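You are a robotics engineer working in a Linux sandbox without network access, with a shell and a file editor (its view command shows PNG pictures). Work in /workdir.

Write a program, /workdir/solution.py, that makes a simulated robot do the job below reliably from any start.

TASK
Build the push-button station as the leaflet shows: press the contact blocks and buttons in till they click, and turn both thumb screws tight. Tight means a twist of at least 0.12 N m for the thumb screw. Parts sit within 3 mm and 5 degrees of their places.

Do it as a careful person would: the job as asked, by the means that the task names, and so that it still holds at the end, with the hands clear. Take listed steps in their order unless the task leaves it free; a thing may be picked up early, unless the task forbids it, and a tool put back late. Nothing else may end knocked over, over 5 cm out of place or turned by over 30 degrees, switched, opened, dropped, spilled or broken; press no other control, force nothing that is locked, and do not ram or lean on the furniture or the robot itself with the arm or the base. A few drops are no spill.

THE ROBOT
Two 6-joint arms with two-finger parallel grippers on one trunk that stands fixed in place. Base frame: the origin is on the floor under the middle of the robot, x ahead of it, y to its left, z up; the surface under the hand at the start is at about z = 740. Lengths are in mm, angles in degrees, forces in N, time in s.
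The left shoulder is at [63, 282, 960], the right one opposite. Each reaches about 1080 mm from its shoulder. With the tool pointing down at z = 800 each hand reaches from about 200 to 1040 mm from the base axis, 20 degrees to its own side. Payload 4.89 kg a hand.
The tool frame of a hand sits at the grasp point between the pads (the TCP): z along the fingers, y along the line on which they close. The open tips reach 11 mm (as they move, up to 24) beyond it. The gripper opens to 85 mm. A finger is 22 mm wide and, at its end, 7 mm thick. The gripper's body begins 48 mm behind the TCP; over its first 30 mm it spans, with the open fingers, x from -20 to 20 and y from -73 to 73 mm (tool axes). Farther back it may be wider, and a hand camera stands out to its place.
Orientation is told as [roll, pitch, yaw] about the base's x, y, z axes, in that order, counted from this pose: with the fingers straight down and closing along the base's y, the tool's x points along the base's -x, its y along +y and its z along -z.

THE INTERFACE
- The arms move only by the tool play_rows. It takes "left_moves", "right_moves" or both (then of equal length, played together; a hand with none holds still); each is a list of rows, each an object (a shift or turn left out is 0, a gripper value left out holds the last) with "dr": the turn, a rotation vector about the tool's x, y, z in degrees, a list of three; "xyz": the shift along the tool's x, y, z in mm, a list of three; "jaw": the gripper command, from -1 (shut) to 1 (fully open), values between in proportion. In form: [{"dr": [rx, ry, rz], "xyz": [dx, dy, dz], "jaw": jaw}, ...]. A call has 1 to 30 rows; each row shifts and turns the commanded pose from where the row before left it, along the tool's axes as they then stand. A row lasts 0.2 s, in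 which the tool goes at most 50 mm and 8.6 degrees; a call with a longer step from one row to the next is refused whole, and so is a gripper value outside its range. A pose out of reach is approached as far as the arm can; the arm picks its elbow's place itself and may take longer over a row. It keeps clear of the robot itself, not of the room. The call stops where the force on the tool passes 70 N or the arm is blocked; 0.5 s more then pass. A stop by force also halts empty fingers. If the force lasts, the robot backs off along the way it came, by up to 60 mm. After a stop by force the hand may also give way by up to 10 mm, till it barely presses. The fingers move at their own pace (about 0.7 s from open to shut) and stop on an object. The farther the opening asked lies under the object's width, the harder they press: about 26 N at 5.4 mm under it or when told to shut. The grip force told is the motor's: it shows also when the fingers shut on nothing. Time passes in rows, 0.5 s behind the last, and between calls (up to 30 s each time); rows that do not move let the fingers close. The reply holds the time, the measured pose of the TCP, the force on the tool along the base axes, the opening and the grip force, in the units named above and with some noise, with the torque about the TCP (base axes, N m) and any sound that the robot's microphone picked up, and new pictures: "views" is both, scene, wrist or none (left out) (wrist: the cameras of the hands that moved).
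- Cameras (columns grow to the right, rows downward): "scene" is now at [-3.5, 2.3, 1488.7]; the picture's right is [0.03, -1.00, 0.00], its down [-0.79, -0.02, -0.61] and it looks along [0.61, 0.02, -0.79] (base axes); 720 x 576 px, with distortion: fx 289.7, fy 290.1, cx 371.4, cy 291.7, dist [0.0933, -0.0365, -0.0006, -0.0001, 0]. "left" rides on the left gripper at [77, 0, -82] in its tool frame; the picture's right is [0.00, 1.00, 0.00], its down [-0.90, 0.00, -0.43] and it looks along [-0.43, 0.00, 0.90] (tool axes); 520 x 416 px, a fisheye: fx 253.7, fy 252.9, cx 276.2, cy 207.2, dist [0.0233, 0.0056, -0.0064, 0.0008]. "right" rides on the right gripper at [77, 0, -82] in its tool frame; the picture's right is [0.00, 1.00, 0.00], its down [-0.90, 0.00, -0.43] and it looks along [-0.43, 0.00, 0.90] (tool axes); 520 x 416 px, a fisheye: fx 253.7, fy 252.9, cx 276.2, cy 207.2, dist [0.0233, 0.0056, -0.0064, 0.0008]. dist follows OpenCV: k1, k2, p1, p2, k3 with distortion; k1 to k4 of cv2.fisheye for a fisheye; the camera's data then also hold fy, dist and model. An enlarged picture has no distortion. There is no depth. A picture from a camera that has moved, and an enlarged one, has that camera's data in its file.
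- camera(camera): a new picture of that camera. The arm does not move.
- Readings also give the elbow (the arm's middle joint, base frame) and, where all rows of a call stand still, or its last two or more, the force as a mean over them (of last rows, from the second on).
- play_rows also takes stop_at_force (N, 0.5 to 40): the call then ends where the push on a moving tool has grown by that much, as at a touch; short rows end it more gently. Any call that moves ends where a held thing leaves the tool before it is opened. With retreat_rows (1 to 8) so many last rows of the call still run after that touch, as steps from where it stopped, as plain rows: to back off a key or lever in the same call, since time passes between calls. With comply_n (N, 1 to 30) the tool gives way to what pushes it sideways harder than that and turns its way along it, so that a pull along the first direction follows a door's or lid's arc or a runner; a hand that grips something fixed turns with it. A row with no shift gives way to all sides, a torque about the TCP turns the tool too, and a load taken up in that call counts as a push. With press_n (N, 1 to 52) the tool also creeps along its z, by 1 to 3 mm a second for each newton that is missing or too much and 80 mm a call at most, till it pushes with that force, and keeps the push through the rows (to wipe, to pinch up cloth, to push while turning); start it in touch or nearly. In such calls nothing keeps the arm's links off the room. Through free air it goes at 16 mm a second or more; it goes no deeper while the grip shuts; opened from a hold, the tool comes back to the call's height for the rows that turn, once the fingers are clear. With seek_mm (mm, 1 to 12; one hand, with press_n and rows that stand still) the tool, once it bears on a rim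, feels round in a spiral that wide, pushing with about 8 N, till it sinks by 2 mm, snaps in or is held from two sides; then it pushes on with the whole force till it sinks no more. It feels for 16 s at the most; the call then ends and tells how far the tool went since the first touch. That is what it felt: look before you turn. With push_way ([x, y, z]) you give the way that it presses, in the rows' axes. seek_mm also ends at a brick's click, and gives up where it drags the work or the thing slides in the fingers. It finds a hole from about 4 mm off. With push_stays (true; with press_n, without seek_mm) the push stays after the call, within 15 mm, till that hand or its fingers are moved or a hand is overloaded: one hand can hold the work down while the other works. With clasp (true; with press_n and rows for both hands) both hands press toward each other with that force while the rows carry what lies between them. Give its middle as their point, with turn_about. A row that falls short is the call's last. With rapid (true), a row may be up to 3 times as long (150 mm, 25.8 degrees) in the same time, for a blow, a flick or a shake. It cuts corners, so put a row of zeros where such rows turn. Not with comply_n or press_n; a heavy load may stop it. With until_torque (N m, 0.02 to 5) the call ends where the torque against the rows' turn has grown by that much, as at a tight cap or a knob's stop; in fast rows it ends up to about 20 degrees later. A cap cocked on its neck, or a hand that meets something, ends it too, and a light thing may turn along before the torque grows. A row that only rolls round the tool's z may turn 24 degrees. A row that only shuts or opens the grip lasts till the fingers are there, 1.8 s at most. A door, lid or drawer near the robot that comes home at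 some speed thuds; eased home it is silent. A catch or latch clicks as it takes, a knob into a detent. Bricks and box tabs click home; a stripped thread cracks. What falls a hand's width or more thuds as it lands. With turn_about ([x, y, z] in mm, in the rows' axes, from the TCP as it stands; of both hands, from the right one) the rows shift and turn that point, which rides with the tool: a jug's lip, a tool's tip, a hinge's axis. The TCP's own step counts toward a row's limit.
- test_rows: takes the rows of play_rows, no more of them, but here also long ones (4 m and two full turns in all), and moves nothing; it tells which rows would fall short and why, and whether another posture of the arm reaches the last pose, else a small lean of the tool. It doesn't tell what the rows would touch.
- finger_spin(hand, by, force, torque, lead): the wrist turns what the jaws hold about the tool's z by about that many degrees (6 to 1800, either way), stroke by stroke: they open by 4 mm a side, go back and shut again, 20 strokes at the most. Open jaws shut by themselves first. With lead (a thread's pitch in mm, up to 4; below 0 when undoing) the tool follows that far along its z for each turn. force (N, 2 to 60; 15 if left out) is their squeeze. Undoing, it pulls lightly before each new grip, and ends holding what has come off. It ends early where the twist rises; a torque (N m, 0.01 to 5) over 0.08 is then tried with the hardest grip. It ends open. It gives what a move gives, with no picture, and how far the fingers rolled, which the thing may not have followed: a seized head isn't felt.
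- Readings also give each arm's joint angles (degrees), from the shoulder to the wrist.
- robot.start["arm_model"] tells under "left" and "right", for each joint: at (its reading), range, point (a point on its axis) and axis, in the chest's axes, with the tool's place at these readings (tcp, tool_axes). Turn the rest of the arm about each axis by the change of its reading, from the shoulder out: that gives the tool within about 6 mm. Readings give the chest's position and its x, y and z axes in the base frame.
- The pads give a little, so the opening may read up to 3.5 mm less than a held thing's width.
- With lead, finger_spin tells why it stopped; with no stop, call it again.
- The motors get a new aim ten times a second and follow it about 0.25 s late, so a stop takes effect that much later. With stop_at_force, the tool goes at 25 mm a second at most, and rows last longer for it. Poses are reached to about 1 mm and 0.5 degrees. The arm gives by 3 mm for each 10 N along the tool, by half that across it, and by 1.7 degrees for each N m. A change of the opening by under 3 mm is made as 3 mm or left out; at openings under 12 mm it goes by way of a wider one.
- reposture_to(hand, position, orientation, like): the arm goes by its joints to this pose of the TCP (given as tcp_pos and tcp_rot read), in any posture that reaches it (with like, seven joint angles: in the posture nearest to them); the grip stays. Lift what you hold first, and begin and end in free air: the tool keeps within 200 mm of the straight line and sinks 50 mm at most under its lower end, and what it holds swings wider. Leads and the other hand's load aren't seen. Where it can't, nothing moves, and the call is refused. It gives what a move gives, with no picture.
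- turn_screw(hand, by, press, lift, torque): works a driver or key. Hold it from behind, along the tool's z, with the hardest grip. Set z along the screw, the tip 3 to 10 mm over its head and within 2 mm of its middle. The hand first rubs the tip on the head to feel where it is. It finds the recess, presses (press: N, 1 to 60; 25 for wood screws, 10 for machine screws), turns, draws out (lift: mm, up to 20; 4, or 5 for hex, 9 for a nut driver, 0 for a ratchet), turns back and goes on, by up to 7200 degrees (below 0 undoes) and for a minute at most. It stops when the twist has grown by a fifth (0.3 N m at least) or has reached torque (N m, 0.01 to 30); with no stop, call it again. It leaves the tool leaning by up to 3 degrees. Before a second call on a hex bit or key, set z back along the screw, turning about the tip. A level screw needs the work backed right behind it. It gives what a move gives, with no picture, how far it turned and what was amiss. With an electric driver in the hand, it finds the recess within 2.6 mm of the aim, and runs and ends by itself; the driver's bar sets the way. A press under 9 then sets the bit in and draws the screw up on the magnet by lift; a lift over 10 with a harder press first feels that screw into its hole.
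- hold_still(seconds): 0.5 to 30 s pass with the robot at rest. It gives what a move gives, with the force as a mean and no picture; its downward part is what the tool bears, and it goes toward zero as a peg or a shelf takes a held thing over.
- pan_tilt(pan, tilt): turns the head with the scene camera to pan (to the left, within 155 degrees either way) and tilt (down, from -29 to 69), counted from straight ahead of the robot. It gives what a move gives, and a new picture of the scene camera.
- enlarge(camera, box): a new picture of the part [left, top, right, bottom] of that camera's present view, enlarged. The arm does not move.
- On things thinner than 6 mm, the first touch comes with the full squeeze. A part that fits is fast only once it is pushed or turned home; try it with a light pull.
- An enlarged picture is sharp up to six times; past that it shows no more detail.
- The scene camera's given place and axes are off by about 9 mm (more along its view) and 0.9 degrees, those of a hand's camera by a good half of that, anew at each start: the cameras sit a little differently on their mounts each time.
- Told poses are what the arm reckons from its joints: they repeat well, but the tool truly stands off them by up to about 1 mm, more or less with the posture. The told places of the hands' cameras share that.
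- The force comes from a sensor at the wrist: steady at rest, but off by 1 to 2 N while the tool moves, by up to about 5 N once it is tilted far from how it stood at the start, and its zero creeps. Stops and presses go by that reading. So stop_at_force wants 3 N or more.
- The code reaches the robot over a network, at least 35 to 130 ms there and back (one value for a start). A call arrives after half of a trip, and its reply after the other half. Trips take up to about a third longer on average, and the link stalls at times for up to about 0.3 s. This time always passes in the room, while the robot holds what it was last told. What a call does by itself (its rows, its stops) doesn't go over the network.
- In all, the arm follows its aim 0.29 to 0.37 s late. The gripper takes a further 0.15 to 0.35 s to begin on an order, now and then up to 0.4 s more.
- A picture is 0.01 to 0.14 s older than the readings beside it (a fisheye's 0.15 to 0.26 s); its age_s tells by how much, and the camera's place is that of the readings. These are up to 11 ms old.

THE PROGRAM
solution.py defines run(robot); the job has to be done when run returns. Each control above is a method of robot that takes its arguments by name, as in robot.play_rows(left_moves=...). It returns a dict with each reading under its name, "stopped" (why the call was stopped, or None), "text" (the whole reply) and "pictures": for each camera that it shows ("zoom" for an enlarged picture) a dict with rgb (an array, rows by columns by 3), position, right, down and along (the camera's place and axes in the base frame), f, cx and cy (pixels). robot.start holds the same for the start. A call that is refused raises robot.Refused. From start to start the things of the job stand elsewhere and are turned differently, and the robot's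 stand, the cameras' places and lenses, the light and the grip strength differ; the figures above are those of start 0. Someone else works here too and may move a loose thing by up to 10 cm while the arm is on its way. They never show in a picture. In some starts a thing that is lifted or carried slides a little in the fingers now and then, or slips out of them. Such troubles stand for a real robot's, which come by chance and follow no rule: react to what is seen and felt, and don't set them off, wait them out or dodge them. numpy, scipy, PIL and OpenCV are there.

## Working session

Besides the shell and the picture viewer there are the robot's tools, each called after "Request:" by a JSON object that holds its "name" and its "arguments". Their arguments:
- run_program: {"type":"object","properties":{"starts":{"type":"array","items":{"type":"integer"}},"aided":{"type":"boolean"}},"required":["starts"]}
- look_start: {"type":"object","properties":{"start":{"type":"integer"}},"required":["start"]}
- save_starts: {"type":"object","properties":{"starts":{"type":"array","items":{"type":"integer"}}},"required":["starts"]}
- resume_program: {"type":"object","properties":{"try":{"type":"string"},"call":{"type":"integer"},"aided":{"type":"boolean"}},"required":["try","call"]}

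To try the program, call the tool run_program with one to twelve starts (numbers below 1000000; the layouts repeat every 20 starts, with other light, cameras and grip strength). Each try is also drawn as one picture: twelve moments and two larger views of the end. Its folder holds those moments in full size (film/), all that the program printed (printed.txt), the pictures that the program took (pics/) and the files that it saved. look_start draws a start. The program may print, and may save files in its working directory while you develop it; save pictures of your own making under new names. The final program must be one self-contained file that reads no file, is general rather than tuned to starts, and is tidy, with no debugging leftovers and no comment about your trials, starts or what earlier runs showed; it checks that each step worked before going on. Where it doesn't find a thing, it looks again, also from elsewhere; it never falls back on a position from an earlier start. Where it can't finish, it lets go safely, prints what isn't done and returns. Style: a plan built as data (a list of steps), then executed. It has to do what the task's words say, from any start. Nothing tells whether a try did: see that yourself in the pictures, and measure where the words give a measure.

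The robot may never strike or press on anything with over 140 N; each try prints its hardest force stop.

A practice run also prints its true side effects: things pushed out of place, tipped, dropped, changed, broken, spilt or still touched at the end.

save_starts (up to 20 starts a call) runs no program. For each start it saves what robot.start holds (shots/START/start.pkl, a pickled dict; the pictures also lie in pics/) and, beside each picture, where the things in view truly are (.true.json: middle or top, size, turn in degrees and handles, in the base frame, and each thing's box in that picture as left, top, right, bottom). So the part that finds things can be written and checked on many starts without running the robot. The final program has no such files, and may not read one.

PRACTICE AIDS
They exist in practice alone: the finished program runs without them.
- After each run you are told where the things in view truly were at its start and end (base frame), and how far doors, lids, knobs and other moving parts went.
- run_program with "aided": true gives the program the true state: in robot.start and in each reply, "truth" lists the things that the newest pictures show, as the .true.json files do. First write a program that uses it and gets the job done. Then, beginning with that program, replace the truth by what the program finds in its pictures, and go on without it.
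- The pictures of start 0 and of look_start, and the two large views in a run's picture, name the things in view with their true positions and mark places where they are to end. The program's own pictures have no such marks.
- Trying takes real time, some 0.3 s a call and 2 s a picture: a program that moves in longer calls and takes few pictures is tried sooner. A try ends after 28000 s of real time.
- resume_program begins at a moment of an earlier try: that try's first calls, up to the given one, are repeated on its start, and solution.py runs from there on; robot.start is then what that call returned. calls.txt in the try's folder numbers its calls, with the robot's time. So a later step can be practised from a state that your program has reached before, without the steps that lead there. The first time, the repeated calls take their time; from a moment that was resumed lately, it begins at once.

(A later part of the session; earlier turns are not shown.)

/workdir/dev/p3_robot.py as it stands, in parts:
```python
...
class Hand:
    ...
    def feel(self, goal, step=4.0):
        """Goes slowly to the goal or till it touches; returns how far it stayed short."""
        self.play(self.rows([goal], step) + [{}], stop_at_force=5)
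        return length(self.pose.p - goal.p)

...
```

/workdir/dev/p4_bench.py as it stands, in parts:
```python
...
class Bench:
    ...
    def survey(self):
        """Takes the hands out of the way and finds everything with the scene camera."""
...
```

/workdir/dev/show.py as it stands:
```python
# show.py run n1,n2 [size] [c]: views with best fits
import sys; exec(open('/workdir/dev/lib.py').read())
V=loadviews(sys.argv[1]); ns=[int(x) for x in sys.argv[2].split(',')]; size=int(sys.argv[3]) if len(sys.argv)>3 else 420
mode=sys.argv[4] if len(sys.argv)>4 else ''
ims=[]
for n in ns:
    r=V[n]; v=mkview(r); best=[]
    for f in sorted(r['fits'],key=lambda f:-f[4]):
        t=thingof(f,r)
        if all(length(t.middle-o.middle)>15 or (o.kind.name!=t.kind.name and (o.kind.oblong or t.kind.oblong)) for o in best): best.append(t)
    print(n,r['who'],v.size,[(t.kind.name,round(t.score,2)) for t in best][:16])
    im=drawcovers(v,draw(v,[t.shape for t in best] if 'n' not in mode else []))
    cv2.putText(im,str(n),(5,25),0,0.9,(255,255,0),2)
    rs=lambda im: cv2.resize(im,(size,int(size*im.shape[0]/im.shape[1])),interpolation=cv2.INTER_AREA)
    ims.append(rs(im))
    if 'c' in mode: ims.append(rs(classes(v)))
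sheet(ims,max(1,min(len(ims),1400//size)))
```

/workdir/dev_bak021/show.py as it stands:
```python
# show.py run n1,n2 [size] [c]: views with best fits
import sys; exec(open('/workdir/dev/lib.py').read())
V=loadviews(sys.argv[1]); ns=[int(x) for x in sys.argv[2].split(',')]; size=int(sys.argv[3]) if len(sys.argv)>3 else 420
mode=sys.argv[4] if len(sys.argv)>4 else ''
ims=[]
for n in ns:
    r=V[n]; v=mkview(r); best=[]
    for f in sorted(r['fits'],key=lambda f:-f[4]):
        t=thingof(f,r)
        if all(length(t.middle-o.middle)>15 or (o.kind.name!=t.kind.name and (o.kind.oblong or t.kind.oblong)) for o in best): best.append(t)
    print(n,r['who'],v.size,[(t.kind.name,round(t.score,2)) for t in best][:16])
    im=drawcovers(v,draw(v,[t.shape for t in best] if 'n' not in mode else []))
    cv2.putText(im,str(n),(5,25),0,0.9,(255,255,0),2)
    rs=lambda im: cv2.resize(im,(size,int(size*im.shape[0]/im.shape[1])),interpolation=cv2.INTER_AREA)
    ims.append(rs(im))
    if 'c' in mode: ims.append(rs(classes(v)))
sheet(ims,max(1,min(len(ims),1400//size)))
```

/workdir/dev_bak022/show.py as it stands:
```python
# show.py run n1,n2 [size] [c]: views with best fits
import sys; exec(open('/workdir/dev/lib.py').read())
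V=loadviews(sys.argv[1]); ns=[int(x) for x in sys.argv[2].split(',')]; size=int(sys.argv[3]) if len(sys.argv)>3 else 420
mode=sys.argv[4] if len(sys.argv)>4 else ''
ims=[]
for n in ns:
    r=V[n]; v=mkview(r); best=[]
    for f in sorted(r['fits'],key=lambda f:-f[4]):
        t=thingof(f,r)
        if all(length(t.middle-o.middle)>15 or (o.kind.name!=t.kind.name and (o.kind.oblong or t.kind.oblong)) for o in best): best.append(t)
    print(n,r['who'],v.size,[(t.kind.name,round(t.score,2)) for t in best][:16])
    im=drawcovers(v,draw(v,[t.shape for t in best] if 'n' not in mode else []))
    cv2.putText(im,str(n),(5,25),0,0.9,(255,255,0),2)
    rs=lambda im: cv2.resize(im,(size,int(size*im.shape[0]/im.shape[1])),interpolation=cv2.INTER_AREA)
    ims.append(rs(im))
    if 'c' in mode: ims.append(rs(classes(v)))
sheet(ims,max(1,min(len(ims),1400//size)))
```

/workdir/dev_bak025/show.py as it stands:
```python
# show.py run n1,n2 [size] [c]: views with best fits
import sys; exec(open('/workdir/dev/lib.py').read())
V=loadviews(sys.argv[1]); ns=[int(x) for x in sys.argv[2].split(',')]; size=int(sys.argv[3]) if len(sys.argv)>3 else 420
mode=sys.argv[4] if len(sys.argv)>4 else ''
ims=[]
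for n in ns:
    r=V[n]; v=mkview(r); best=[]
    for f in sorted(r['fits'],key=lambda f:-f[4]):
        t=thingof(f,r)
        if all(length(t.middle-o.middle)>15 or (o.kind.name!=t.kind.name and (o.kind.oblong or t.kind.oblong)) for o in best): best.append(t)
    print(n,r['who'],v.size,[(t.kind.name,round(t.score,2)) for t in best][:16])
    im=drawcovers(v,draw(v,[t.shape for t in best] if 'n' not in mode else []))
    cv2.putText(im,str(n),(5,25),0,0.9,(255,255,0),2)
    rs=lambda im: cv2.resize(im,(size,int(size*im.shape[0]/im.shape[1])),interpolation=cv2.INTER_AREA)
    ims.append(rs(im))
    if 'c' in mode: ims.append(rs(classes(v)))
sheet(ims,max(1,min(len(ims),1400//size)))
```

Request:
{"name": "run_program", "arguments": {"starts": [0,5,7,8,12,15,19,2,9,13,16,18], "aided": true}}

```text
start 0: the program ran to its end; ended at 1477 s after 465 calls; force stops 0; side effects: none; picture: runs/026_start0/film.png
truly, at the start (base frame, mm): station base middle [569.0, 43.0, 762.0], turned 98.0 degrees; station lid middle [722.0, -23.0, 753.0], turned 63.0 degrees; contact block middle [398.0, 67.0, 747.0], turned 76.0 degrees; push button middle [483.0, 2.0, 756.0], turned 165.0 degrees; contact block middle [390.0, 140.0, 747.0], turned 94.0 degrees; push button middle [593.0, -217.0, 756.0], turned -136.0 degrees; contact block middle [532.0, 277.0, 747.0], turned -151.0 degrees; push button middle [699.0, -268.0, 756.0], turned 133.0 degrees; contact block middle [444.0, 257.0, 747.0], turned 6.0 degrees; mushroom button middle [450.0, -248.0, 762.0], turned -17.0 degrees; thumb screw middle [769.0, 222.0, 759.0], turned 100.0 degrees; thumb screw middle [777.0, 173.0, 759.0], turned 100.0 degrees; screw stand middle [773.0, 198.0, 750.0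], turned -80.0 degrees; stick box middle [440.0, -525.0, 754.0], turned -90.0 degrees
truly, at the end (base frame, mm): station base middle [570.0, 43.0, 762.0], turned 99.0 degrees; station lid middle [722.0, -23.0, 753.0], turned 63.0 degrees; contact block middle [510.0, -180.0, 747.0], turned 121.0 degrees; push button middle [483.0, 2.0, 756.0], turned 165.0 degrees; contact block middle [578.0, -31.0, 764.0], turned 99.0 degrees; push button middle [593.0, -217.0, 756.0], turned -136.0 degrees; contact block middle [532.0, 277.0, 747.0], turned -151.0 degrees; push button middle [699.0, -268.0, 756.0], turned 133.0 degrees; contact block middle [444.0, 257.0, 747.0], turned 6.0 degrees; mushroom button middle [450.0, -248.0, 762.0], turned -17.0 degrees; thumb screw middle [769.0, 222.0, 759.0], turned 100.0 degrees; thumb screw middle [777.0, 173.0, 759.0], turned 100.0 degrees
Not done: first green contact block, second green contact block, third green contact block, red contact block

start 5: the program ran to its end; ended at 1938 s after 641 calls; force stops 0; side effects: none; picture: runs/026_start5/film.png
truly, at the start (base frame, mm): station base middle [458.0, 19.0, 762.0], turned -88.0 degrees; station lid middle [584.0, 50.0, 753.0], turned -112.0 degrees; contact block middle [371.0, 144.0, 747.0], turned -65.0 degrees; push button middle [490.0, -276.0, 756.0], turned 74.0 degrees; contact block middle [623.0, 258.0, 747.0], turned 31.0 degrees; push button middle [384.0, -432.0, 756.0], turned 136.0 degrees; contact block middle [355.0, 74.0, 747.0], turned 83.0 degrees; push button middle [380.0, 8.0, 756.0], turned -43.0 degrees; contact block middle [343.0, 316.0, 747.0], turned 63.0 degrees; mushroom button middle [406.0, -142.0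, 762.0], turned -1.0 degrees; thumb screw middle [510.0, 305.0, 759.0], turned 114.0 degrees; thumb screw middle [531.0, 260.0, 759.0], turned 114.0 degrees; leaflet middle [787.0, 100.0, 873.0], turned -91.0 degrees; shipping label middle [563.0, -580.0, 815.0], turned -90.0 degrees; label feeder middle [601.0, -580.0, 777.0], turned -90.0 degrees; screw stand middle [521.0, 283.0, 750.0], turned -66.0 degrees
truly, at the end (base frame, mm): station base middle [448.0, 17.0, 762.0], turned -92.0 degrees; station lid middle [584.0, 50.0, 753.0], turned -112.0 degrees; contact block middle [450.0, 71.0, 758.0], turned 88.0 degrees; push button middle [490.0, -276.0, 756.0], turned 74.0 degrees; contact block middle [623.0, 258.0, 747.0], turned 31.0 degrees; push button middle [384.0, -432.0, 756.0], turned 136.0 degrees; contact block middle [451.0, 44.0, 756.0], turned -102.0 degrees; push button middle [380.0, 8.0, 756.0], turned -43.0 degrees; contact block middle [343.0, 316.0, 747.0], turned 63.0 degrees; mushroom button middle [406.0, -142.0, 762.0], turned -1.0 degrees; thumb screw middle [510.0, 305.0, 759.0], turned 114.0 degrees; thumb screw middle [531.0, 260.0, 759.0], turned 114.0 degrees
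Not done: second green contact block, third green contact block, red contact block

start 7: the program ran to its end; ended at 1994 s after 807 calls; force stops 0; side effects: none; picture: runs/026_start7/film.png
truly, at the start (base frame, mm): station base middle [430.0, 265.0, 762.0], turned -107.0 degrees; station lid middle [621.0, 68.0, 753.0], turned -85.0 degrees; contact block middle [703.0, 316.0, 747.0], turned 73.0 degrees; push button middle [534.0, -379.0, 756.0], turned 22.0 degrees; contact block middle [619.0, 285.0, 747.0], turned 82.0 degrees; push button middle [419.0, -51.0, 756.0], turned -8.0 degrees; contact block middle [296.0, 44.0, 747.0], turned 131.0 degrees; push button middle [303.0, 177.0, 756.0], turned 52.0 degrees; contact block middle [318.0, 237.0, 747.0], turned 94.0 degrees; mushroom button middle [456.0, -132.0, 762.0], turned -128.0 degrees; thumb screw middle [555.0, 338.0, 759.0], turned 86.0 degrees; thumb screw middle [552.0, 288.0, 759.0], turned 86.0 degrees; screw stand middle [554.0, 313.0, 750.0], turned -94.0 degrees; leaflet middle [800.0, -1.0, 873.0], turned -90.0 degrees; shipping label middle [563.0, -530.0, 815.0], turned -90.0 degrees; label feeder middle [601.0, -530.0, 777.0], turned -90.0 degrees
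truly, at the end (base frame, mm): station base middle [427.0, 263.0, 762.0], turned -107.0 degrees; station lid middle [621.0, 68.0, 753.0], turned -85.0 degrees; contact block middle [431.0, 275.0, 758.0], turned -107.0 degrees; push button middle [534.0, -379.0, 756.0], turned 22.0 degrees; contact block middle [316.0, 288.0, 756.0], turned 75.0 degrees; push button middle [419.0, -51.0, 756.0], turned -8.0 degrees; contact block middle [443.0, 315.0, 758.0], turned 74.0 degrees; push button middle [303.0, 177.0, 756.0], turned 52.0 degrees; contact block middle [318.0, 237.0, 747.0], turned 94.0 degrees; mushroom button middle [456.0, -132.0, 762.0], turned -128.0 degrees; thumb screw middle [555.0, 338.0, 759.0], turned 86.0 degrees; thumb screw middle [552.0, 288.0, 759.0], turned 86.0 degrees
Not done: third green contact block, red contact block

start 8: the program ran to its end; ended at 1857 s after 765 calls; force stops 0; side effects: none; picture: runs/026_start8/film.png
truly, at the start (base frame, mm): station base middle [447.0, 61.0, 762.0], turned 85.0 degrees; station lid middle [565.0, -8.0, 753.0], turned 91.0 degrees; contact block middle [648.0, 169.0, 747.0], turned -44.0 degrees; push button middle [373.0, -248.0, 756.0], turned -46.0 degrees; contact block middle [498.0, 366.0, 747.0], turned -75.0 degrees; push button middle [534.0, -382.0, 756.0], turned -82.0 degrees; contact block middle [326.0, 192.0, 747.0], turned 0.0 degrees; push button middle [328.0, -65.0, 756.0], turned -38.0 degrees; contact block middle [597.0, 241.0, 747.0], turned -134.0 degrees; mushroom button middle [574.0, -290.0, 762.0], turned -68.0 degrees; thumb screw middle [525.0, 294.0, 759.0], turned 71.0 degrees; thumb screw middle [509.0, 246.0, 759.0],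 turned 71.0 degrees; shipping label middle [563.0, -580.0, 815.0], turned -90.0 degrees; label feeder middle [601.0, -580.0, 777.0], turned -90.0 degrees; leaflet middle [803.0, 49.0, 873.0], turned -89.0 degrees; screw stand middle [517.0, 270.0, 750.0], turned -109.0 degrees
truly, at the end (base frame, mm): station base middle [444.0, 58.0, 762.0], turned 86.0 degrees; station lid middle [570.0, -9.0, 753.0], turned 92.0 degrees; contact block middle [446.0, 87.0, 758.0], turned 87.0 degrees; push button middle [373.0, -248.0, 756.0], turned -46.0 degrees; contact block middle [444.0, 45.0, 758.0], turned 87.0 degrees; push button middle [534.0, -382.0, 756.0], turned -82.0 degrees; contact block middle [441.0, 3.0, 758.0], turned -94.0 degrees; push button middle [328.0, -65.0, 756.0], turned -38.0 degrees; contact block middle [449.0, 129.0, 758.0], turned 87.0 degrees; mushroom button middle [574.0, -290.0, 762.0], turned -68.0 degrees; thumb screw middle [525.0, 294.0, 759.0], turned 71.0 degrees; thumb screw middle [509.0, 246.0, 759.0], turned 71.0 degrees
The station is built.

start 12: the program ran to its end; ended at 2873 s after 1049 calls; force stops 0; side effects: none; picture: runs/026_start12/film.png
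truly, at the start (base frame, mm): station base middle [596.0, 116.0, 762.0], turned -79.0 degrees; station lid middle [702.0, 38.0, 753.0], turned 91.0 degrees; contact block middle [471.0, 11.0, 747.0], turned -134.0 degrees; push button middle [495.0, 180.0, 756.0], turned -13.0 degrees; contact block middle [510.0, 301.0, 747.0], turned -34.0 degrees; push button middle [498.0, -115.0, 756.0], turned -171.0 degrees; contact block middle [445.0, 124.0, 747.0], turned 38.0 degrees; push button middle [411.0, -232.0, 756.0], turned -6.0 degrees; contact block middle [454.0, 302.0, 747.0], turned 103.0 degrees; mushroom button middle [540.0, -212.0, 762.0], turned -8.0 degrees; thumb screw middle [576.0, 357.0, 759.0], turned 104.0 degrees; thumb screw middle [588.0, 309.0, 759.0], turned 104.0 degrees; screw stand middle [582.0, 333.0, 750.0], turned -76.0 degrees; stick box middle [440.0, -425.0, 754.0], turned -90.0 degrees; shipping label middle [663.0, -480.0, 815.0], turned -90.0 degrees; wrist camera middle [553.0, -470.0, 758.0], turned -86.0 degrees
truly, at the end (base frame, mm): station base middle [598.0, 110.0, 762.0], turned -80.0 degrees; station lid middle [702.0, 38.0, 753.0], turned 91.0 degrees; contact block middle [604.0, 81.0, 758.0], turned -80.0 degrees; push button middle [495.0, 180.0, 756.0], turned -13.0 degrees; contact block middle [596.0, 123.0, 758.0], turned -79.0 degrees; push button middle [498.0, -115.0, 756.0], turned -171.0 degrees; contact block middle [589.0, 164.0, 758.0], turned 101.0 degrees; push button middle [411.0, -232.0, 756.0], turned -6.0 degrees; contact block middle [611.0, 40.0, 758.0], turned 101.0 degrees; mushroom button middle [540.0, -212.0, 762.0], turned -8.0 degrees; thumb screw middle [576.0, 357.0, 759.0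], turned 104.0 degrees; thumb screw middle [588.0, 309.0, 759.0], turned 104.0 degrees
The station is built.

start 15: the program ran to its end; ended at 2613 s after 1066 calls; force stops 0; side effects: pb block back is still touched; picture: runs/026_start15/film.png
truly, at the start (base frame, mm): station base middle [308.0, -69.0, 762.0], turned -82.0 degrees; station lid middle [549.0, -13.0, 753.0], turned -79.0 degrees; contact block middle [405.0, 164.0, 747.0], turned 127.0 degrees; push button middle [356.0, -317.0, 756.0], turned 176.0 degrees; contact block middle [608.0, 257.0, 747.0], turned 165.0 degrees; push button middle [407.0, -91.0, 756.0], turned -118.0 degrees; contact block middle [328.0, 101.0, 747.0], turned 121.0 degrees; push button middle [489.0, -382.0, 756.0], turned -15.0 degrees; contact block middle [254.0, 178.0, 747.0], turned -3.0 degrees; mushroom button middle [354.0, -247.0, 762.0], turned 141.0 degrees; thumb screw middle [436.0, 299.0, 759.0], turned 76.0 degrees; thumb screw middle [425.0, 251.0, 759.0], turned 76.0 degrees; shipping label middle [513.0, -580.0, 815.0], turned -90.0 degrees; label feeder middle [551.0, -580.0, 777.0], turned -90.0 degrees; wrist camera middle [403.0, -570.0, 758.0], turned -86.0 degrees; leaflet middle [771.0, -21.0, 873.0], turned -89.0 degrees
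truly, at the end (base frame, mm): station base middle [296.0, -68.0, 762.0], turned -80.0 degrees; station lid middle [549.0, -13.0, 753.0], turned -79.0 degrees; contact block middle [287.0, -14.0, 758.0], turned 99.0 degrees; push button middle [356.0, -317.0, 756.0], turned 176.0 degrees; contact block middle [294.0, -55.0, 758.0], turned 100.0 degrees; push button middle [377.0, -175.0, 756.0], turned -117.0 degrees; contact block middle [180.0, -2.0, 756.0], turned 90.0 degrees; push button middle [489.0, -382.0, 756.0], turned -15.0 degrees; contact block middle [254.0, 178.0, 747.0], turned -3.0 degrees; mushroom button middle [354.0, -247.0, 762.0], turned 141.0 degrees; thumb screw middle [436.0, 299.0, 759.0], turned 76.0 degrees; thumb screw middle [425.0, 251.0, 759.0], turned 76.0 degrees
Not done: third green contact block, red contact block

start 19: the program ran to its end; ended at 1707 s after 746 calls; force stops 0; side effects: none; picture: runs/026_start19/film.png
truly, at the start (base frame, mm): station base middle [370.0, -55.0, 762.0], turned -173.0 degrees; station lid middle [512.0, 110.0, 753.0], turned 168.0 degrees; contact block middle [359.0, 36.0, 747.0], turned -15.0 degrees; push button middle [340.0, -243.0, 756.0], turned 55.0 degrees; contact block middle [482.0, 204.0, 747.0], turned 104.0 degrees; push button middle [568.0, -231.0, 756.0], turned 50.0 degrees; contact block middle [443.0, 292.0, 747.0], turned -151.0 degrees; push button middle [492.0, -143.0, 756.0], turned 51.0 degrees; contact block middle [342.0, 161.0, 747.0], turned 152.0 degrees; mushroom button middle [447.0, -215.0, 762.0], turned -140.0 degrees; thumb screw middle [514.0, 310.0, 759.0], turned 93.0 degrees; thumb screw middle [516.0, 260.0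, 759.0], turned 93.0 degrees; shipping label middle [513.0, -530.0, 815.0], turned -90.0 degrees; screw stand middle [515.0, 285.0, 750.0], turned -87.0 degrees; label feeder middle [551.0, -530.0, 777.0], turned -90.0 degrees; leaflet middle [763.0, -24.0, 873.0], turned -87.0 degrees
truly, at the end (base frame, mm): station base middle [354.0, -57.0, 762.0], turned -174.0 degrees; station lid middle [512.0, 110.0, 753.0], turned 168.0 degrees; contact block middle [409.0, -51.0, 758.0], turned 6.0 degrees; push button middle [346.0, -238.0, 756.0], turned 51.0 degrees; contact block middle [367.0, -56.0, 758.0], turned 6.0 degrees; push button middle [568.0, -231.0, 756.0], turned 50.0 degrees; contact block middle [325.0, -61.0, 758.0], turned 6.0 degrees; push button middle [492.0, -143.0, 756.0], turned 51.0 degrees; contact block middle [283.0, -65.0, 758.0], turned -174.0 degrees; mushroom button middle [447.0, -215.0, 762.0], turned -140.0 degrees; thumb screw middle [514.0, 310.0, 759.0], turned 93.0 degrees; thumb screw middle [516.0, 260.0, 759.0], turned 93.0 degrees
The station is built.

start 2: the program ran to its end; ended at 943 s after 370 calls; force stops 0; side effects: none; picture: runs/026_start2/film.png
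truly, at the start (base frame, mm): station base middle [525.0, 35.0, 762.0], turned -91.0 degrees; station lid middle [400.0, -60.0, 753.0], turned 115.0 degrees; contact block middle [646.0, 74.0, 747.0], turned -105.0 degrees; push button middle [612.0, -20.0, 756.0], turned 147.0 degrees; contact block middle [540.0, 389.0, 747.0], turned -59.0 degrees; push button middle [491.0, -336.0, 756.0], turned 139.0 degrees; contact block middle [622.0, 150.0, 747.0], turned -65.0 degrees; push button middle [523.0, -258.0, 756.0], turned 81.0 degrees; contact block middle [528.0, 246.0, 747.0], turned -27.0 degrees; mushroom button middle [344.0, -311.0, 762.0], turned -146.0 degrees; thumb screw middle [655.0, 334.0, 759.0], turned 58.0 degrees; thumb screw middle [629.0, 291.0, 759.0], turned 58.0 degrees; screw stand middle [642.0, 313.0, 750.0], turned -122.0 degrees; shipping label middle [613.0, -530.0, 815.0], turned -90.0 degrees; leaflet middle [843.0, -2.0, 873.0], turned -84.0 degrees; label feeder middle [651.0, -530.0, 777.0], turned -90.0 degrees
truly, at the end (base frame, mm): station base middle [524.0, 34.0, 762.0], turned -91.0 degrees; station lid middle [524.0, 25.0, 775.0], turned -91.0 degrees; contact block middle [646.0, 72.0, 747.0], turned -18.0 degrees; push button middle [613.0, -19.0, 756.0], turned 147.0 degrees; contact block middle [540.0, 389.0, 747.0], turned -59.0 degrees; push button middle [491.0, -336.0, 756.0], turned 139.0 degrees; contact block middle [622.0, 151.0, 747.0], turned 118.0 degrees; push button middle [523.0, -258.0, 756.0], turned 81.0 degrees; contact block middle [528.0, 246.0, 747.0], turned -27.0 degrees; mushroom button middle [344.0, -311.0, 762.0], turned -146.0 degrees; thumb screw middle [523.0, -77.0, 787.0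], turned -74.0 degrees; thumb screw middle [525.0, 127.0, 787.0], turned 135.0 degrees
The station is built.

start 9: the program ran to its end; ended at 1378 s after 557 calls; force stops 0; side effects: ship label tipped; ship label was pushed out of place; picture: runs/026_start9/film.png
truly, at the start (base frame, mm): station base middle [437.0, -8.0, 762.0], turned -80.0 degrees; station lid middle [629.0, 99.0, 753.0], turned 78.0 degrees; contact block middle [533.0, 185.0, 747.0], turned -56.0 degrees; push button middle [525.0, -16.0, 756.0], turned 131.0 degrees; contact block middle [541.0, 54.0, 747.0], turned 95.0 degrees; push button middle [621.0, -98.0, 756.0], turned -50.0 degrees; contact block middle [468.0, 296.0, 747.0], turned -161.0 degrees; push button middle [365.0, -302.0, 756.0], turned -111.0 degrees; contact block middle [391.0, 269.0, 747.0], turned 90.0 degrees; mushroom button middle [433.0, -209.0, 762.0], turned 147.0 degrees; thumb screw middle [525.0, 317.0, 759.0], turned 93.0 degrees; thumb screw middle [527.0, 267.0, 759.0], turned 93.0 degrees; leaflet middle [840.0, 171.0, 873.0], turned -98.0 degrees; shipping label middle [613.0, -480.0, 815.0], turned -90.0 degrees; screw stand middle [526.0, 292.0, 750.0], turned -87.0 degrees; label feeder middle [651.0, -480.0, 777.0], turned -90.0 degrees
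truly, at the end (base frame, mm): station base middle [436.0, -8.0, 762.0], turned -80.0 degrees; station lid middle [438.0, -16.0, 775.0], turned -80.0 degrees; contact block middle [533.0, 185.0, 747.0], turned -56.0 degrees; push button middle [525.0, -16.0, 756.0], turned 131.0 degrees; contact block middle [541.0, 54.0, 747.0], turned 95.0 degrees; push button middle [621.0, -98.0, 756.0], turned -50.0 degrees; contact block middle [468.0, 296.0, 747.0], turned -161.0 degrees; push button middle [365.0, -302.0, 756.0], turned -111.0 degrees; contact block middle [390.0, 269.0, 747.0], turned 176.0 degrees; mushroom button middle [434.0, -210.0, 762.0], turned 141.0 degrees; thumb screw middle [420.0, 84.0, 787.0], turned 9.0 degrees; thumb screw middle [455.0, -117.0, 787.0], turned -37.0 degrees
truly, parts that move: shipping carton left top flap turns from 90 (shut) to 0 (open) degrees: 0 at the start, 0 to 0 on the way, 0 at the end
The station is built.

start 13: the program ran to its end; ended at 1984 s after 843 calls; force stops 0; side effects: none; picture: runs/026_start13/film.png
truly, at the start (base frame, mm): station base middle [599.0, 39.0, 762.0], turned 77.0 degrees; station lid middle [721.0, 131.0, 753.0], turned -83.0 degrees; contact block middle [736.0, 341.0, 747.0], turned 127.0 degrees; push button middle [732.0, -69.0, 756.0], turned 166.0 degrees; contact block middle [394.0, 422.0, 747.0], turned -9.0 degrees; push button middle [485.0, -152.0, 756.0], turned -7.0 degrees; contact block middle [537.0, 223.0, 747.0], turned 173.0 degrees; push button middle [653.0, -172.0, 756.0], turned 2.0 degrees; contact block middle [529.0, 338.0, 747.0], turned -9.0 degrees; mushroom button middle [520.0, -301.0, 762.0], turned -125.0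 degrees; thumb screw middle [631.0, 350.0, 759.0], turned 84.0 degrees; thumb screw middle [626.0, 301.0, 759.0], turned 84.0 degrees; screw stand middle [629.0, 325.0, 750.0], turned -96.0 degrees; shipping label middle [663.0, -480.0, 815.0], turned -90.0 degrees; wrist camera middle [553.0, -470.0, 758.0], turned -86.0 degrees; stick box middle [440.0, -425.0, 754.0], turned -90.0 degrees
truly, at the end (base frame, mm): station base middle [596.0, 39.0, 762.0], turned 78.0 degrees; station lid middle [598.0, 47.0, 775.0], turned 78.0 degrees; contact block middle [736.0, 341.0, 747.0], turned 127.0 degrees; push button middle [769.0, -72.0, 756.0], turned 64.0 degrees; contact block middle [394.0, 422.0, 747.0], turned -9.0 degrees; push button middle [485.0, -152.0, 756.0], turned -7.0 degrees; contact block middle [537.0, 223.0, 747.0], turned 173.0 degrees; push button middle [767.0, -133.0, 755.0], turned 172.0 degrees; contact block middle [529.0, 338.0, 747.0], turned -9.0 degrees; mushroom button middle [520.0, -301.0, 762.0], turned -125.0 degrees; thumb screw middle [785.0, 167.0, 749.0], turned 95.0 degrees; thumb screw middle [576.0, -52.0, 787.0], turned 66.0 degrees
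Not done: second thumb screw

start 16: the program ran to its end; ended at 1447 s after 609 calls; force stops 0; side effects: none; picture: runs/026_start16/film.png
truly, at the start (base frame, mm): station base middle [514.0, 26.0, 762.0], turned -88.0 degrees; station lid middle [656.0, -8.0, 753.0], turned -98.0 degrees; contact block middle [675.0, 251.0, 747.0], turned -117.0 degrees; push button middle [511.0, -367.0, 756.0], turned 117.0 degrees; contact block middle [607.0, 197.0, 747.0], turned -174.0 degrees; push button middle [604.0, -260.0, 756.0], turned 123.0 degrees; contact block middle [401.0, 235.0, 747.0], turned -60.0 degrees; push button middle [430.0, 55.0, 756.0], turned 43.0 degrees; contact block middle [375.0, 110.0, 747.0], turned -91.0 degrees; mushroom button middle [391.0, -135.0, 762.0], turned -77.0 degrees; thumb screw middle [516.0, 255.0, 759.0], turned 98.0 degrees; thumb screw middle [522.0, 205.0, 759.0], turned 98.0 degrees; screw stand middle [519.0, 230.0, 750.0], turned -82.0 degrees; shipping label middle [613.0, -530.0, 815.0], turned -90.0 degrees; label feeder middle [651.0, -530.0, 777.0], turned -90.0 degrees; wrist camera middle [503.0, -520.0, 758.0], turned -86.0 degrees
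truly, at the end (base frame, mm): station base middle [516.0, 23.0, 762.0], turned -88.0 degrees; station lid middle [516.0, 14.0, 775.0], turned -88.0 degrees; contact block middle [675.0, 251.0, 747.0], turned -117.0 degrees; push button middle [511.0, -367.0, 756.0], turned 117.0 degrees; contact block middle [607.0, 197.0, 747.0], turned -174.0 degrees; push button middle [604.0, -260.0, 756.0], turned 123.0 degrees; contact block middle [401.0, 235.0, 747.0], turned -60.0 degrees; push button middle [430.0, 55.0, 756.0], turned 43.0 degrees; contact block middle [375.0, 111.0, 747.0], turned 94.0 degrees; mushroom button middle [391.0, -135.0, 762.0], turned -77.0 degrees; thumb screw middle [519.0, -88.0, 787.0], turned -148.0 degrees; thumb screw middle [513.0, 116.0, 787.0], turned -104.0 degrees
The station is built.

start 18: the program ran to its end; ended at 1210 s after 487 calls; force stops 0; side effects: none; picture: runs/026_start18/film.png
truly, at the start (base frame, mm): station base middle [422.0, -171.0, 762.0], turned 91.0 degrees; station lid middle [527.0, 28.0, 753.0], turned 173.0 degrees; contact block middle [639.0, 233.0, 747.0], turned -131.0 degrees; push button middle [530.0, -360.0, 756.0], turned -8.0 degrees; contact block middle [734.0, 263.0, 747.0], turned 71.0 degrees; push button middle [527.0, -424.0, 756.0], turned -11.0 degrees; contact block middle [506.0, -71.0, 747.0], turned 173.0 degrees; push button middle [509.0, -212.0, 756.0], turned 3.0 degrees; contact block middle [520.0, 268.0, 747.0], turned 120.0 degrees; mushroom button middle [617.0, -417.0, 762.0], turned 170.0 degrees; thumb screw middle [726.0, 156.0, 759.0], turned 89.0 degrees; thumb screw middle [725.0, 106.0, 759.0], turned 89.0 degrees; sensor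 box middle [490.0, -618.0, 758.0], turned -90.0 degrees; stick box middle [490.0, -525.0, 754.0], turned -90.0 degrees; wrist camera middle [603.0, -570.0, 758.0], turned -86.0 degrees; screw stand middle [726.0, 131.0, 750.0], turned -91.0 degrees
truly, at the end (base frame, mm): station base middle [421.0, -172.0, 762.0], turned 91.0 degrees; station lid middle [421.0, -163.0, 775.0], turned 91.0 degrees; contact block middle [639.0, 233.0, 747.0], turned -131.0 degrees; push button middle [530.0, -360.0, 756.0], turned -8.0 degrees; contact block middle [734.0, 263.0, 747.0], turned 71.0 degrees; push button middle [527.0, -424.0, 756.0], turned -11.0 degrees; contact block middle [506.0, -71.0, 747.0], turned 173.0 degrees; push button middle [509.0, -212.0, 756.0], turned 3.0 degrees; contact block middle [520.0, 268.0, 747.0], turned 120.0 degrees; mushroom button middle [617.0, -417.0, 762.0], turned 170.0 degrees; thumb screw middle [419.0, -61.0, 787.0], turned 119.0 degrees; thumb screw middle [423.0, -265.0, 787.0], turned 111.0 degrees
The station is built.
```

```bash
cd /workdir; cat > dev/K.sh <<'E'
#!/bin/bash
# K.sh run from-view nlines [width]: key lines
awk -v a=" v$2 " 'f||index($0,a){f=1;print}' /workdir/runs/$1/dbg.txt | grep -E "locate|!!|PRACT|take|set_down|drag|FITTED|measure|misfit|hunt|CRASH|feel.*-> ([3-9]|[0-9][0-9])|survey.*(<|MISS)" | grep -v " 150 \[\[.* None" | sed -e 's/ -> None//' -e 's/green block/gb/g' -e 's/thumb screw/scr/g' -e 's/green contact block/g/' -e 's/  */ /g' -e 's/, /,/g' -e 's/true contact block//' -e 's/ (.*s)//' -e 's/ clutter [0-9]*//' -e 's/\(locate [a-z]*\) .* \([0-9.]*\)\( \[\[.*\]\]\)\? ->/\1 \2 ->/' -e 's/^[0-9]* //' -e 's/mid\[.*pitch/p/' -e 's/\.[0-9]\([],]\)/\1/g'| cut -c1-${4:-130} | head -$3
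E
chmod +x dev/K.sh; dev/K.sh 026_start0 11 62
```

```text
v11 take right gb fit14 14.1 p-0.1 lean46 
v11 PRACTICE DROP gb [12. 27. 0.]
v11 !! first g: the gb slipped out of the right hand
v12 survey <gb t90 [582,-6,747] y2.4 s0.61> 
v15 locate right 150 -> <gb t91 [570,-7,756] y108.2 s0.66>  err[0,-0,-0] tilt 90
v18 locate right 48.50 -> <gb t94 [570,-6,757] y108.7 s0.79>  err[1,-0,0] tilt 90
v19 take right gb lift27 28.4 p180.0 lean6 
v19 set_down right 
v20 survey <gb t90 [509,-181,747] y121.0 s0.75> 
v23 locate left 48.50 -> <gb t90 [389,138,747] y93.6 s0.91>  err[-0,-0,0] tilt 90
v24 take left gb pass32 31.9 p90.1 lean0 
v25 take right gb fit14 14.1 p-0.1 lean46 
v25 PRACTICE DROP gb [ 23. -12. 0.]
v25 !! first g: the gb slipped out of the right hand
v26 survey <gb t90 [595,-34,747] y-120.0 s0.54> 
v29 locate right 150 -> <gb t90 [576,-31,763] y-171.5 s0.64>  err[0,-1,-0] tilt 90
v32 locate right 48.50 -> <gb t90 [576,-30,763] y9.8 s0.67>  err[3,-0,-0] tilt 90
v33 feel -> 8.45 [-2.7 -3. 7] 
v34 feel -> 8.85 [-2.3 -2.8 8. ] 
v34 feel -> 11.45 [-0.2 0.7 11] 
v34 drag_clear right <gb t90 [576,-30,763] y9.8 s0.67> 
v34 !! first g: there was no room for the fingers round the gb
v35 survey <gb t90 [597,-36,747] y-120.0 s0.59> 
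v38 locate right 150 -> <gb t88 [577,-31,763] y-167.5 s0.62>  err[0,-0,-0] tilt 90
v41 locate right 48.50 -> <gb t92 [577,-30,764] y179.7 s0.59>  err[1,0,-0] tilt 90
v41 feel -> 11.41 [ 0.2 -0.5 11] 
v41 drag_clear right <gb t92 [577,-30,764] y179.7 s0.59> 
v41 !! first g: there was no room for the fingers round the gb
v42 survey <gb t92 [577,-30,764] y179.7 s0.59> 
v45 locate right 150 -> <gb t89 [578,-31,763] y-170.1 s0.65>  err[0,-1,0] tilt 90
v48 locate right 48.50 -> <gb t91 [578,-30,762] y11.7 s0.62>  err[4,-0,-0] tilt 90
v49 feel -> 24.22 [ 2.2 -7.5 22] 
v50 feel -> 22.81 [ 1.2 -6.4 21] 
v50 feel -> 13.20 [ 0.1 0.5 13] 
v50 drag_clear right <gb t91 [578,-30,762] y11.7 s0.62> 
v50 !! first g: there was no room for the fingers round the gb
v51 survey <gb t90 [597,-36,747] y-120.0 s0.54> 
v54 locate right 150 -> <gb t91 [578,-31,763] y-168.2 s0.65>  err[2,-0,-0] tilt 90
v57 locate right 48.50 -> <gb t90 [578,-30,764] y-172.0 s0.69>  err[0,0,0] tilt 90
v57 feel -> 11.03 [ 0.4 0.1 11. ] 
v57 drag_clear right <gb t90 [578,-30,764] y-172.0 s0.69> 
v57 !! first g: there was no room for the fingers round the gb
v58 survey <gb t90 [578,-30,764] y-172.0 s0.69> 
v61 locate right 150 -> <gb t89 [578,-31,762] y-171.2 s0.63>  err[3,-0,-1] tilt 91
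v64 locate right 48.50 -> <gb t90 [578,-30,764] y11.5 s0.70>  err[3,-0,0] tilt 91
v64 feel -> 10.88 [ 0.3 1.4 10] 
v64 drag_clear right <gb t90 [578,-30,764] y11.5 s0.70> 
v64 !! first g: there was no room for the fingers round the gb
v65 survey <gb t90 [578,-30,764] y11.5 s0.70> 
v68 locate right 150 -> <gb t90 [577,-31,762] y8.5 s0.65>  err[3,-0,-1] tilt 90
v71 locate right 48.50 -> <gb t91 [578,-30,764] y5.1 s0.69>  err[1,0,0] tilt 90
v71 feel -> 11.27 [-0.4 0.2 11] 
v71 drag_clear right <gb t91 [578,-30,764] y5.1 s0.69> 
v71 !! first g: there was no room for the fingers round the gb
v72 survey <gb t91 [578,-30,764] y5.1 s0.69> 
v75 locate right 150 -> <gb t90 [579,-31,763] y8.4 s0.64>  err[0,-1,-1] tilt 90
v78 locate right 48.50 -> <gb t90 [579,-30,763] y8.3 s0.66>  err[3,-0,-0] tilt 90
v78 feel -> 11.88 [-0.6 -0.2 11] 
v78 drag_clear right <gb t90 [579,-30,763] y8.3 s0.66> 
v78 !! first g: there was no room for the fingers round the gb
v79 survey <gb t90 [579,-30,763] y8.3 s0.66> 
v82 locate right 150 -> <gb t91 [578,-31,763] y10.7 s0.64>  err[3,-0,0] tilt 90
```

```bash
cd /workdir && python3 dev/show.py 026_start0 30,31,32,33,55,56 460 | cut -c1-120
```

```text
30 look_down_on [520 520] [('green block', 0.71), ('green block', 0.43)]
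31 look_down_on [520 520] [('green block', 0.71), ('green block', 0.46)]
32 look_down_on [520 520] [('green block', 0.71), ('green block', 0.55)]
33 grasp [520 520] [('green block', 0.8)]
55 look_down_on [520 520] [('green block', 0.73), ('green block', 0.53), ('green block', 0.41)]
56 look_down_on [520 520] [('green block', 0.73), ('green block', 0.46), ('green block', 0.39)]
```

View /workdir/pics/m.png

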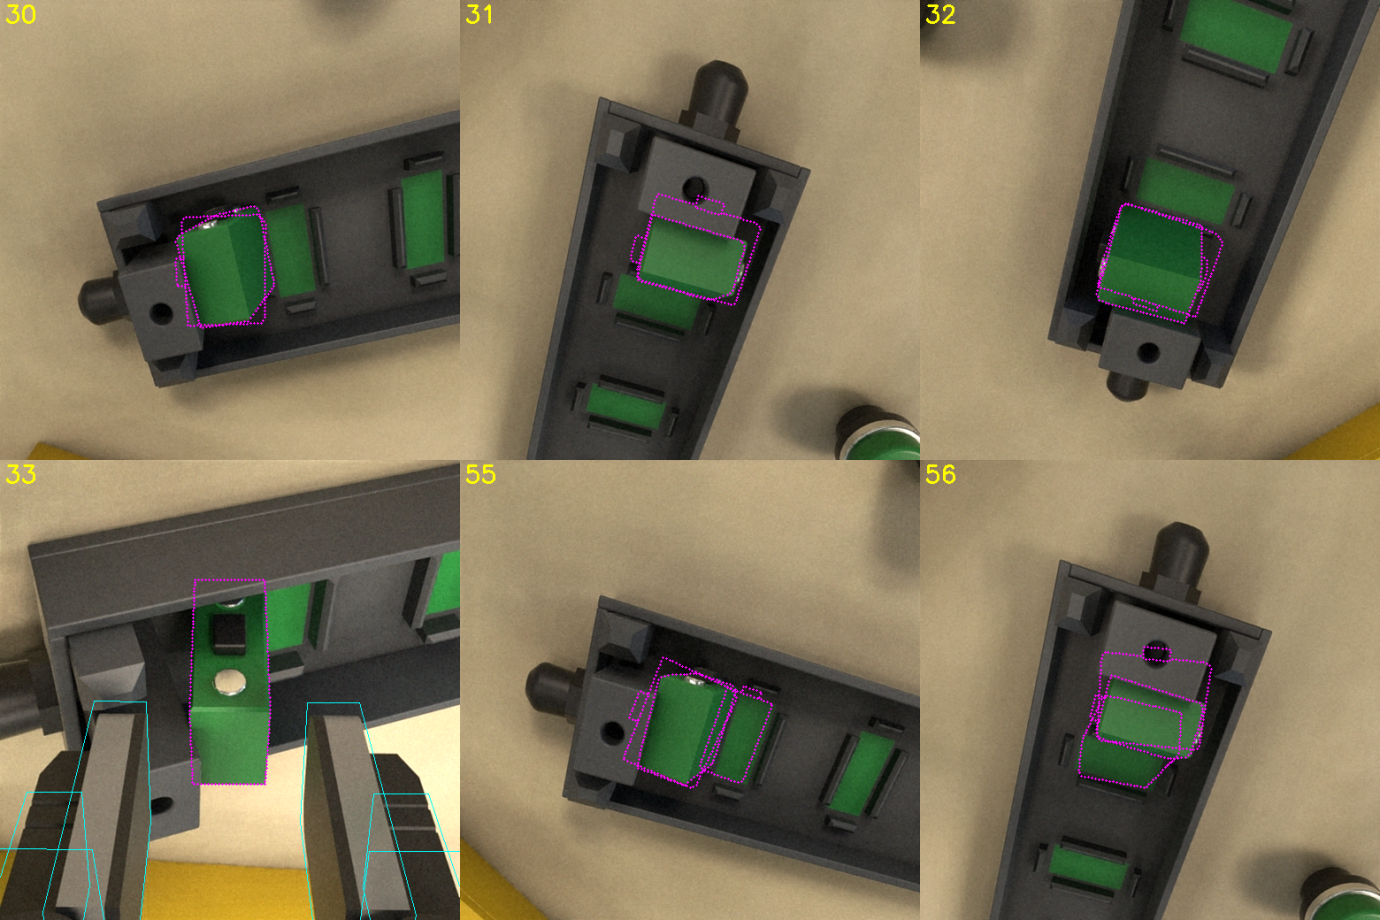

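```bash
cd /workdir && for s in 5 7 15; do echo "== $s"; dev/K.sh 026_start$s 11 400 110 | grep -v -E "survey|take .* (pass32|fit14)|slipped" | tail -26 | head -16; done
```

```text
== 5
v99 feel -> 10.01 [-0.1 -0.4 10. ] 
v99 drag_clear left <gb t71 [451,47,754] y-103.6 s0.69> 
v99 !! second g: there was no room for the fingers round the gb
v103 locate left 150 -> <gb t69 [452,46,755] y76.0 s0.50>  err[0,0,1] tilt 67
v106 locate left 48.50 -> <gb t81 [452,47,753] y-104.4 s0.70>  err[1,0,-0] tilt 67
v107 feel -> 10.74 [-0.6 6.5 8] 
v108 feel -> 21.06 [ 0.2 12.2 17] 
v108 feel -> 10.69 [-0.2 -0. 10] 
v108 drag_clear left <gb t81 [452,47,753] y-104.4 s0.70> 
v108 !! second g: there was no room for the fingers round the gb
v112 locate left 150 -> <gb t76 [451,47,754] y-101.5 s0.49>  err[0,0,0] tilt 73
v115 locate left 48.50 -> <gb t75 [451,46,755] y-101.7 s0.69>  err[0,0,1] tilt 73
v115 feel -> 9.64 [ 0.8 -0.3 9] 
v115 drag_clear left <gb t75 [451,46,755] y-101.7 s0.69> 
v115 !! second g: there was no room for the fingers round the gb
v119 locate left 150 -> <gb t72 [452,46,756] y-103.5 s0.55>  err[0,0,0] tilt 69
== 7
v96 locate left gb [560,400,760] 130 
v99 locate left 130 -> <gb t90 [500,-24,755] y-68.0 s0.71>  err[-0,-0,-0] tilt 90
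v99 hunt gb
v100 measure right <gb t90 [500,-24,755] y-68.0 s0.71> -> <gb t90 [500,-23,756] y-120.8 s0.84> 
v101 take right gb pass14 14.1 p89.9 lean0 
v102 PRACTICE DROP gb [-27. 29. 0.]
v109 locate right gb [314,287,756] 48.50
v109 !! third g: the gb is not where it was seen
v116 locate right gb [314,287,756] 48.50
v116 !! third g: the gb is not where it was seen
v126 locate left 130 -> <gb t90 [313,288,756] y74.5 s0.64>  err[-0,-0,0] tilt 90
v126 hunt gb
v129 locate right gb [313,288,756] 48.50
v129 !! third g: the gb is not where it was seen
v139 locate left 130 -> <gb t90 [313,288,756] y74.4 s0.61>  err[-0,-0,0] tilt 90
v139 hunt gb
== 15
v160 locate right gb [750,-400,760] 130 
v163 locate left gb [750,400,760] 130 
v163 !! third g: the gb is nowhere to be seen
v173 locate left gb [370,0,760] 130 
v176 locate right gb [370,-200,760] 130 
v179 locate left gb [560,0,760] 130 
v182 locate left gb [370,200,760] 130 
v185 locate right gb [560,-200,760] 130 
v188 locate right gb [370,-400,760] 130
v191 locate left gb [560,200,760] 130 
v194 locate right gb [560,-400,760] 130 
v198 locate left gb [370,400,760] 130 
v203 locate left gb [560,400,760] 130 
v206 locate right gb [750,-400,760] 130 
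v209 locate left gb [750,400,760] 130 
v209 !! third g: the gb is nowhere to be seen
```

```bash
cd /workdir && echo == 9; dev/K.sh 026_start9 14 60 140 | grep -v -E "slipped"; 
```

```text
== 9
v14 measure left <scr t0 [527,265,767] y-2.5 s0.97> -> <scr t0 [527,266,767] y1.4 s0.86> 
v15 take left scr fit17.7 18.0 p0.1 lean0 
v15 PRACTICE DROP scr [29. 41. 0.]
v16 survey <scr t0 [447,123,767] y-3.7 s0.88> 
v19 locate left 150 -> <scr t4 [449,125,761] y-130.2 s0.87> true scr err[-0,0,-1] tilt 0
v22 locate left 43.85 -> <scr t1 [449,124,761] y177.0 s0.84> true scr err[-0,-1,-1] tilt 0
v23 take left scr fit17.7 18.0 p-0.4 lean1 
v23 PRACTICE DROP scr [12. 17. 0.]
v24 survey <scr t0 [593,-517,767] y-1.2 s0.46> 
v30 locate left 43.85 -> <scr t0 [524,316,767] y-0.3 s0.88> true scr err[-0,-0,0] tilt 0
v31 take left scr fit17.7 18.0 p-0.1 lean0 
v32 feel -> 6.62 [-0.4 0.4 6] 
v33 misfit left first scr -> [0.34 3.50 0.16] 
v34 misfit left first scr -> [0.11 -1.12 0.31] 
v34 FITTED scr scr [-0,0,0] tilt 0
v35 survey <station t0 [438,-16,775] y-79.4 s0.00> 
v36 measure right <scr t0 [593,-517,767] y-1.2 s0.46> -> <scr t90 [622,-533,748] y90.5 s0.68> 
v37 !! second scr: the scr has been moved
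v38 survey <scr t0 [593,-517,767] y-1.2 s0.48> 
v44 locate right scr [593,-517,767] 43.85
v44 !! second scr: the scr is not where it was seen
v45 survey MISSING ['scr'] 
v54 locate left scr [370,0,760] 130
v57 locate left scr [560,0,760] 130
v60 locate right scr [370,-200,760] 130
v63 locate right scr [560,-200,760] 130
v66 locate left 130 -> <scr t90 [405,226,748] y-79.4 s0.54> true scr err[-0,-0,-0] tilt 90
v66 hunt scr
v69 locate left 43.85 -> <scr t90 [405,226,748] y-75.8 s0.68> true scr err[-1,-0,-0] tilt 90
v70 take left scr lift17.7 17.7 p-134.9 lean45 
v70 set_down left 
v71 survey <station t0 [439,-15,775] y-79.9 s0.00> MISSING ['scr']
v74 locate left scr [370,0,760] 130
v77 locate left 130 -> <scr t90 [600,101,748] y-91.1 s0.63> true scr err[-1,-0,-0] tilt 90
v77 hunt scr
v80 locate left 43.85 -> <scr t90 [601,101,748] y-91.0 s0.71> true scr err[-0,-0,-0] tilt 90
v81 take left scr pass5 4.3 p-89.6 lean0 
v82 take right scr fit17.7 18.0 p-0.1 lean45 
v82 PRACTICE DROP scr [-14. -22. 0.]
v83 survey MISSING ['scr'] 
v92 locate left scr [370,0,760] 130
v95 locate left scr [560,0,760] 130
v98 locate right 130 -> <scr t90 [461,-236,748] y-31.4 s0.55> true scr err[-2,8,-0] tilt 90
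v98 hunt scr
v101 locate right 43.85 -> <scr t90 [463,-236,748] y35.1 s0.70> true scr err[-0,-0,-0] tilt 90
v102 take right scr pass5 4.3 p-90.1 lean15 
v103 take left scr fit17.7 17.7 p-0.0 lean44 
v103 PRACTICE DROP scr [-47. 5. 0.]
v104 survey <scr t0 [334,-154,767] y10.0 s0.71> <station t0 [439,-15,775] y-79.8 s0.00>
v107 locate right 150 -> <scr t90 [342,-158,748] y39.6 s0.70> true scr err[-12,0,-0] tilt 90
v110 locate right scr [334,-154,767] 43.85
v110 !! second scr: the scr is not where it was seen
v111 survey <scr t90 [342,-158,748] y39.6 s0.70> 
v117 locate right 43.85 -> <scr t90 [342,-159,748] y142.3 s0.60> true scr err[0,-0,-0] tilt 90
v118 take right scr pass5 4.3 p90.0 lean0 
v119 take left scr fit17.7 17.1 p0.3 lean45 
```

```bash
cd /workdir && echo == 13; dev/K.sh 026_start13 14 200 130 | grep -v -E "slipped" | sed -n '/FITTED/,$p' | head -64
```

```text
== 13
v64 FITTED lid station lid [-0,0,2] tilt 0
v65 survey <green button t73 [764,-109,758] y-81.5 s0.42> <station t0 [598,46,775] y78.0 s0.00>
v66 measure left <scr t0 [627,305,767] y-3.7 s0.99> -> <scr t0 [626,301,767] y0.0 s0.90> 
v67 take left scr fit17.7 17.6 p-0.3 lean0 
v67 PRACTICE DROP scr [ 6. -34. 0.]
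v68 survey <scr t90 [635,-146,748] y135.1 s0.87>
v74 locate right 43.85 -> <scr t90 [636,-142,748] y133.2 s0.76> true scr err[-0,0,-0] tilt 90
v75 take right scr pass5 4.3 p89.7 lean0 
v76 take left scr fit17.7 17.6 p0.3 lean45 
v76 PRACTICE DROP scr [44. -7. 0.]
v77 survey MISSING ['scr'] 
v80 locate right 150 -> <scr t2 [620,-60,762] y58.5 s0.78> true scr err[0,-0,-0] tilt 0
v83 locate right 43.85 -> <scr t1 [620,-60,762] y5.3 s0.79> true scr err[0,-0,-0] tilt 0
v84 take right scr fit17.7 18.0 p0.2 lean1 
v85 feel -> 6.11 [-0.8 0.1 6] 
v86 misfit right first scr -> [0.05 4.67 0.38] 
v87 misfit right first scr -> [0.25 -0.39 0.50] 
v87 FITTED scr scr [-0,0,0] tilt 0
v88 survey <green button t73 [768,-106,758] y-63.6 s0.50> <station t0 [597,47,775] y77.9 s0.00>
v89 measure left <scr t0 [631,355,767] y0.0 s0.98> -> <scr t0 [631,351,767] y-2.7 s0.82> 
v90 take left scr fit17.7 17.6 p0.4 lean0 
v90 PRACTICE DROP scr [ 8. -14. 0.]
v91 survey MISSING ['scr']
v100 locate left scr [560,0,760] 130 
v103 locate left scr [560,200,760] 130
v106 locate left 130 -> <scr t90 [777,-85,748] y91.6 s0.56> true push button err[4,2,-6] tilt 73
v106 hunt scr
v109 locate right 43.85 -> <scr t7 [773,-86,759] y-1.9 s0.62> true push button err[1,10,-3] tilt 73
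v110 !! second scr: the scr has been moved
v111 survey <station t0 [597,47,775] y77.3 s0.00> MISSING ['scr']
v114 locate left 150 -> <scr t92 [741,-107,782] y107.5 s0.42> true push button err[-21,18,27] tilt 90
v117 locate right 43.85 -> <scr t79 [771,-85,760] y94.4 s0.70> true push button err[-0,2,4] tilt 73
v117 feel -> 9.40 [0.1 0.3 9] 
v117 drag_clear right <scr t79 [771,-85,760] y94.4 s0.70> 
v117 !! second scr: there was no room for the fingers round the scr
v118 survey MISSING ['scr']
v127 locate left scr [560,0,760] 130 
v130 locate left scr [560,200,760] 130
v133 locate left 130 -> <scr t90 [778,-84,748] y91.3 s0.52> true push button err[5,3,-6] tilt 73
v133 hunt scr
v136 locate right 43.85 -> <scr t82 [773,-85,762] y87.1 s0.63> true push button err[0,2,6] tilt 73
v136 feel -> 8.37 [-0. 0.1 8] 
v136 drag_clear right <scr t82 [773,-85,762] y87.1 s0.63> 
v136 !! second scr: there was no room for the fingers round the scr
v137 survey <scr t0 [747,-93,767] y-3.2 s0.43> <station t0 [597,47,775] y77.1 s0.00> MISSING ['green button']
v143 locate right 43.85 -> <scr t0 [768,-92,767] y1.5 s0.48> true push button err[-3,8,4] tilt 90
v144 !! second scr: the scr has been moved
v145 survey <scr t0 [747,-93,767] y-3.9 s0.43> MISSING ['green button']
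v151 locate right 43.85 -> <scr t0 [770,-92,767] y2.0 s0.48> true push button err[-1,7,4] tilt 90
v152 !! second scr: the fingers met 0 mm instead of the scr
v153 survey <scr t0 [757,-92,767] y-0.8 s0.50> MISSING ['green button']
v159 locate right 43.85 -> <scr t26 [769,-91,758] y178.3 s0.51> true push button err[3,7,-3] tilt 90
v160 !! second scr: the scr has been moved
v161 survey <green button t73 [762,-109,758] y94.1 s0.49> <scr t0 [757,-92,767] y-0.9 s0.51>
v167 locate right 43.85 -> <scr t64 [767,-91,765] y90.9 s0.49> true push button err[-1,0,6] tilt 90
v168 !! second scr: the scr has been moved
v169 survey <scr t0 [757,-92,767] y-0.9 s0.50> MISSING ['white button']
v175 locate right 43.85 -> <scr t49 [767,-92,762] y74.8 s0.47> true push button err[-2,0,1] tilt 90
v176 !! second scr: the scr has been moved
v177 survey <scr t0 [757,-92,767] y-0.8 s0.51> MISSING ['white button']
v183 locate right 43.85 -> <scr t65 [767,-91,764] y89.5 s0.52> true push button err[-1,-0,6] tilt 90
v184 !! second scr: the scr has been moved
v185 survey <scr t0 [757,-92,767] y-0.7 s0.50> MISSING ['white button']
v191 locate right 43.85 -> <scr t61 [767,-90,758] y89.9 s0.48> true push button err[-1,1,-0] tilt 90
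```

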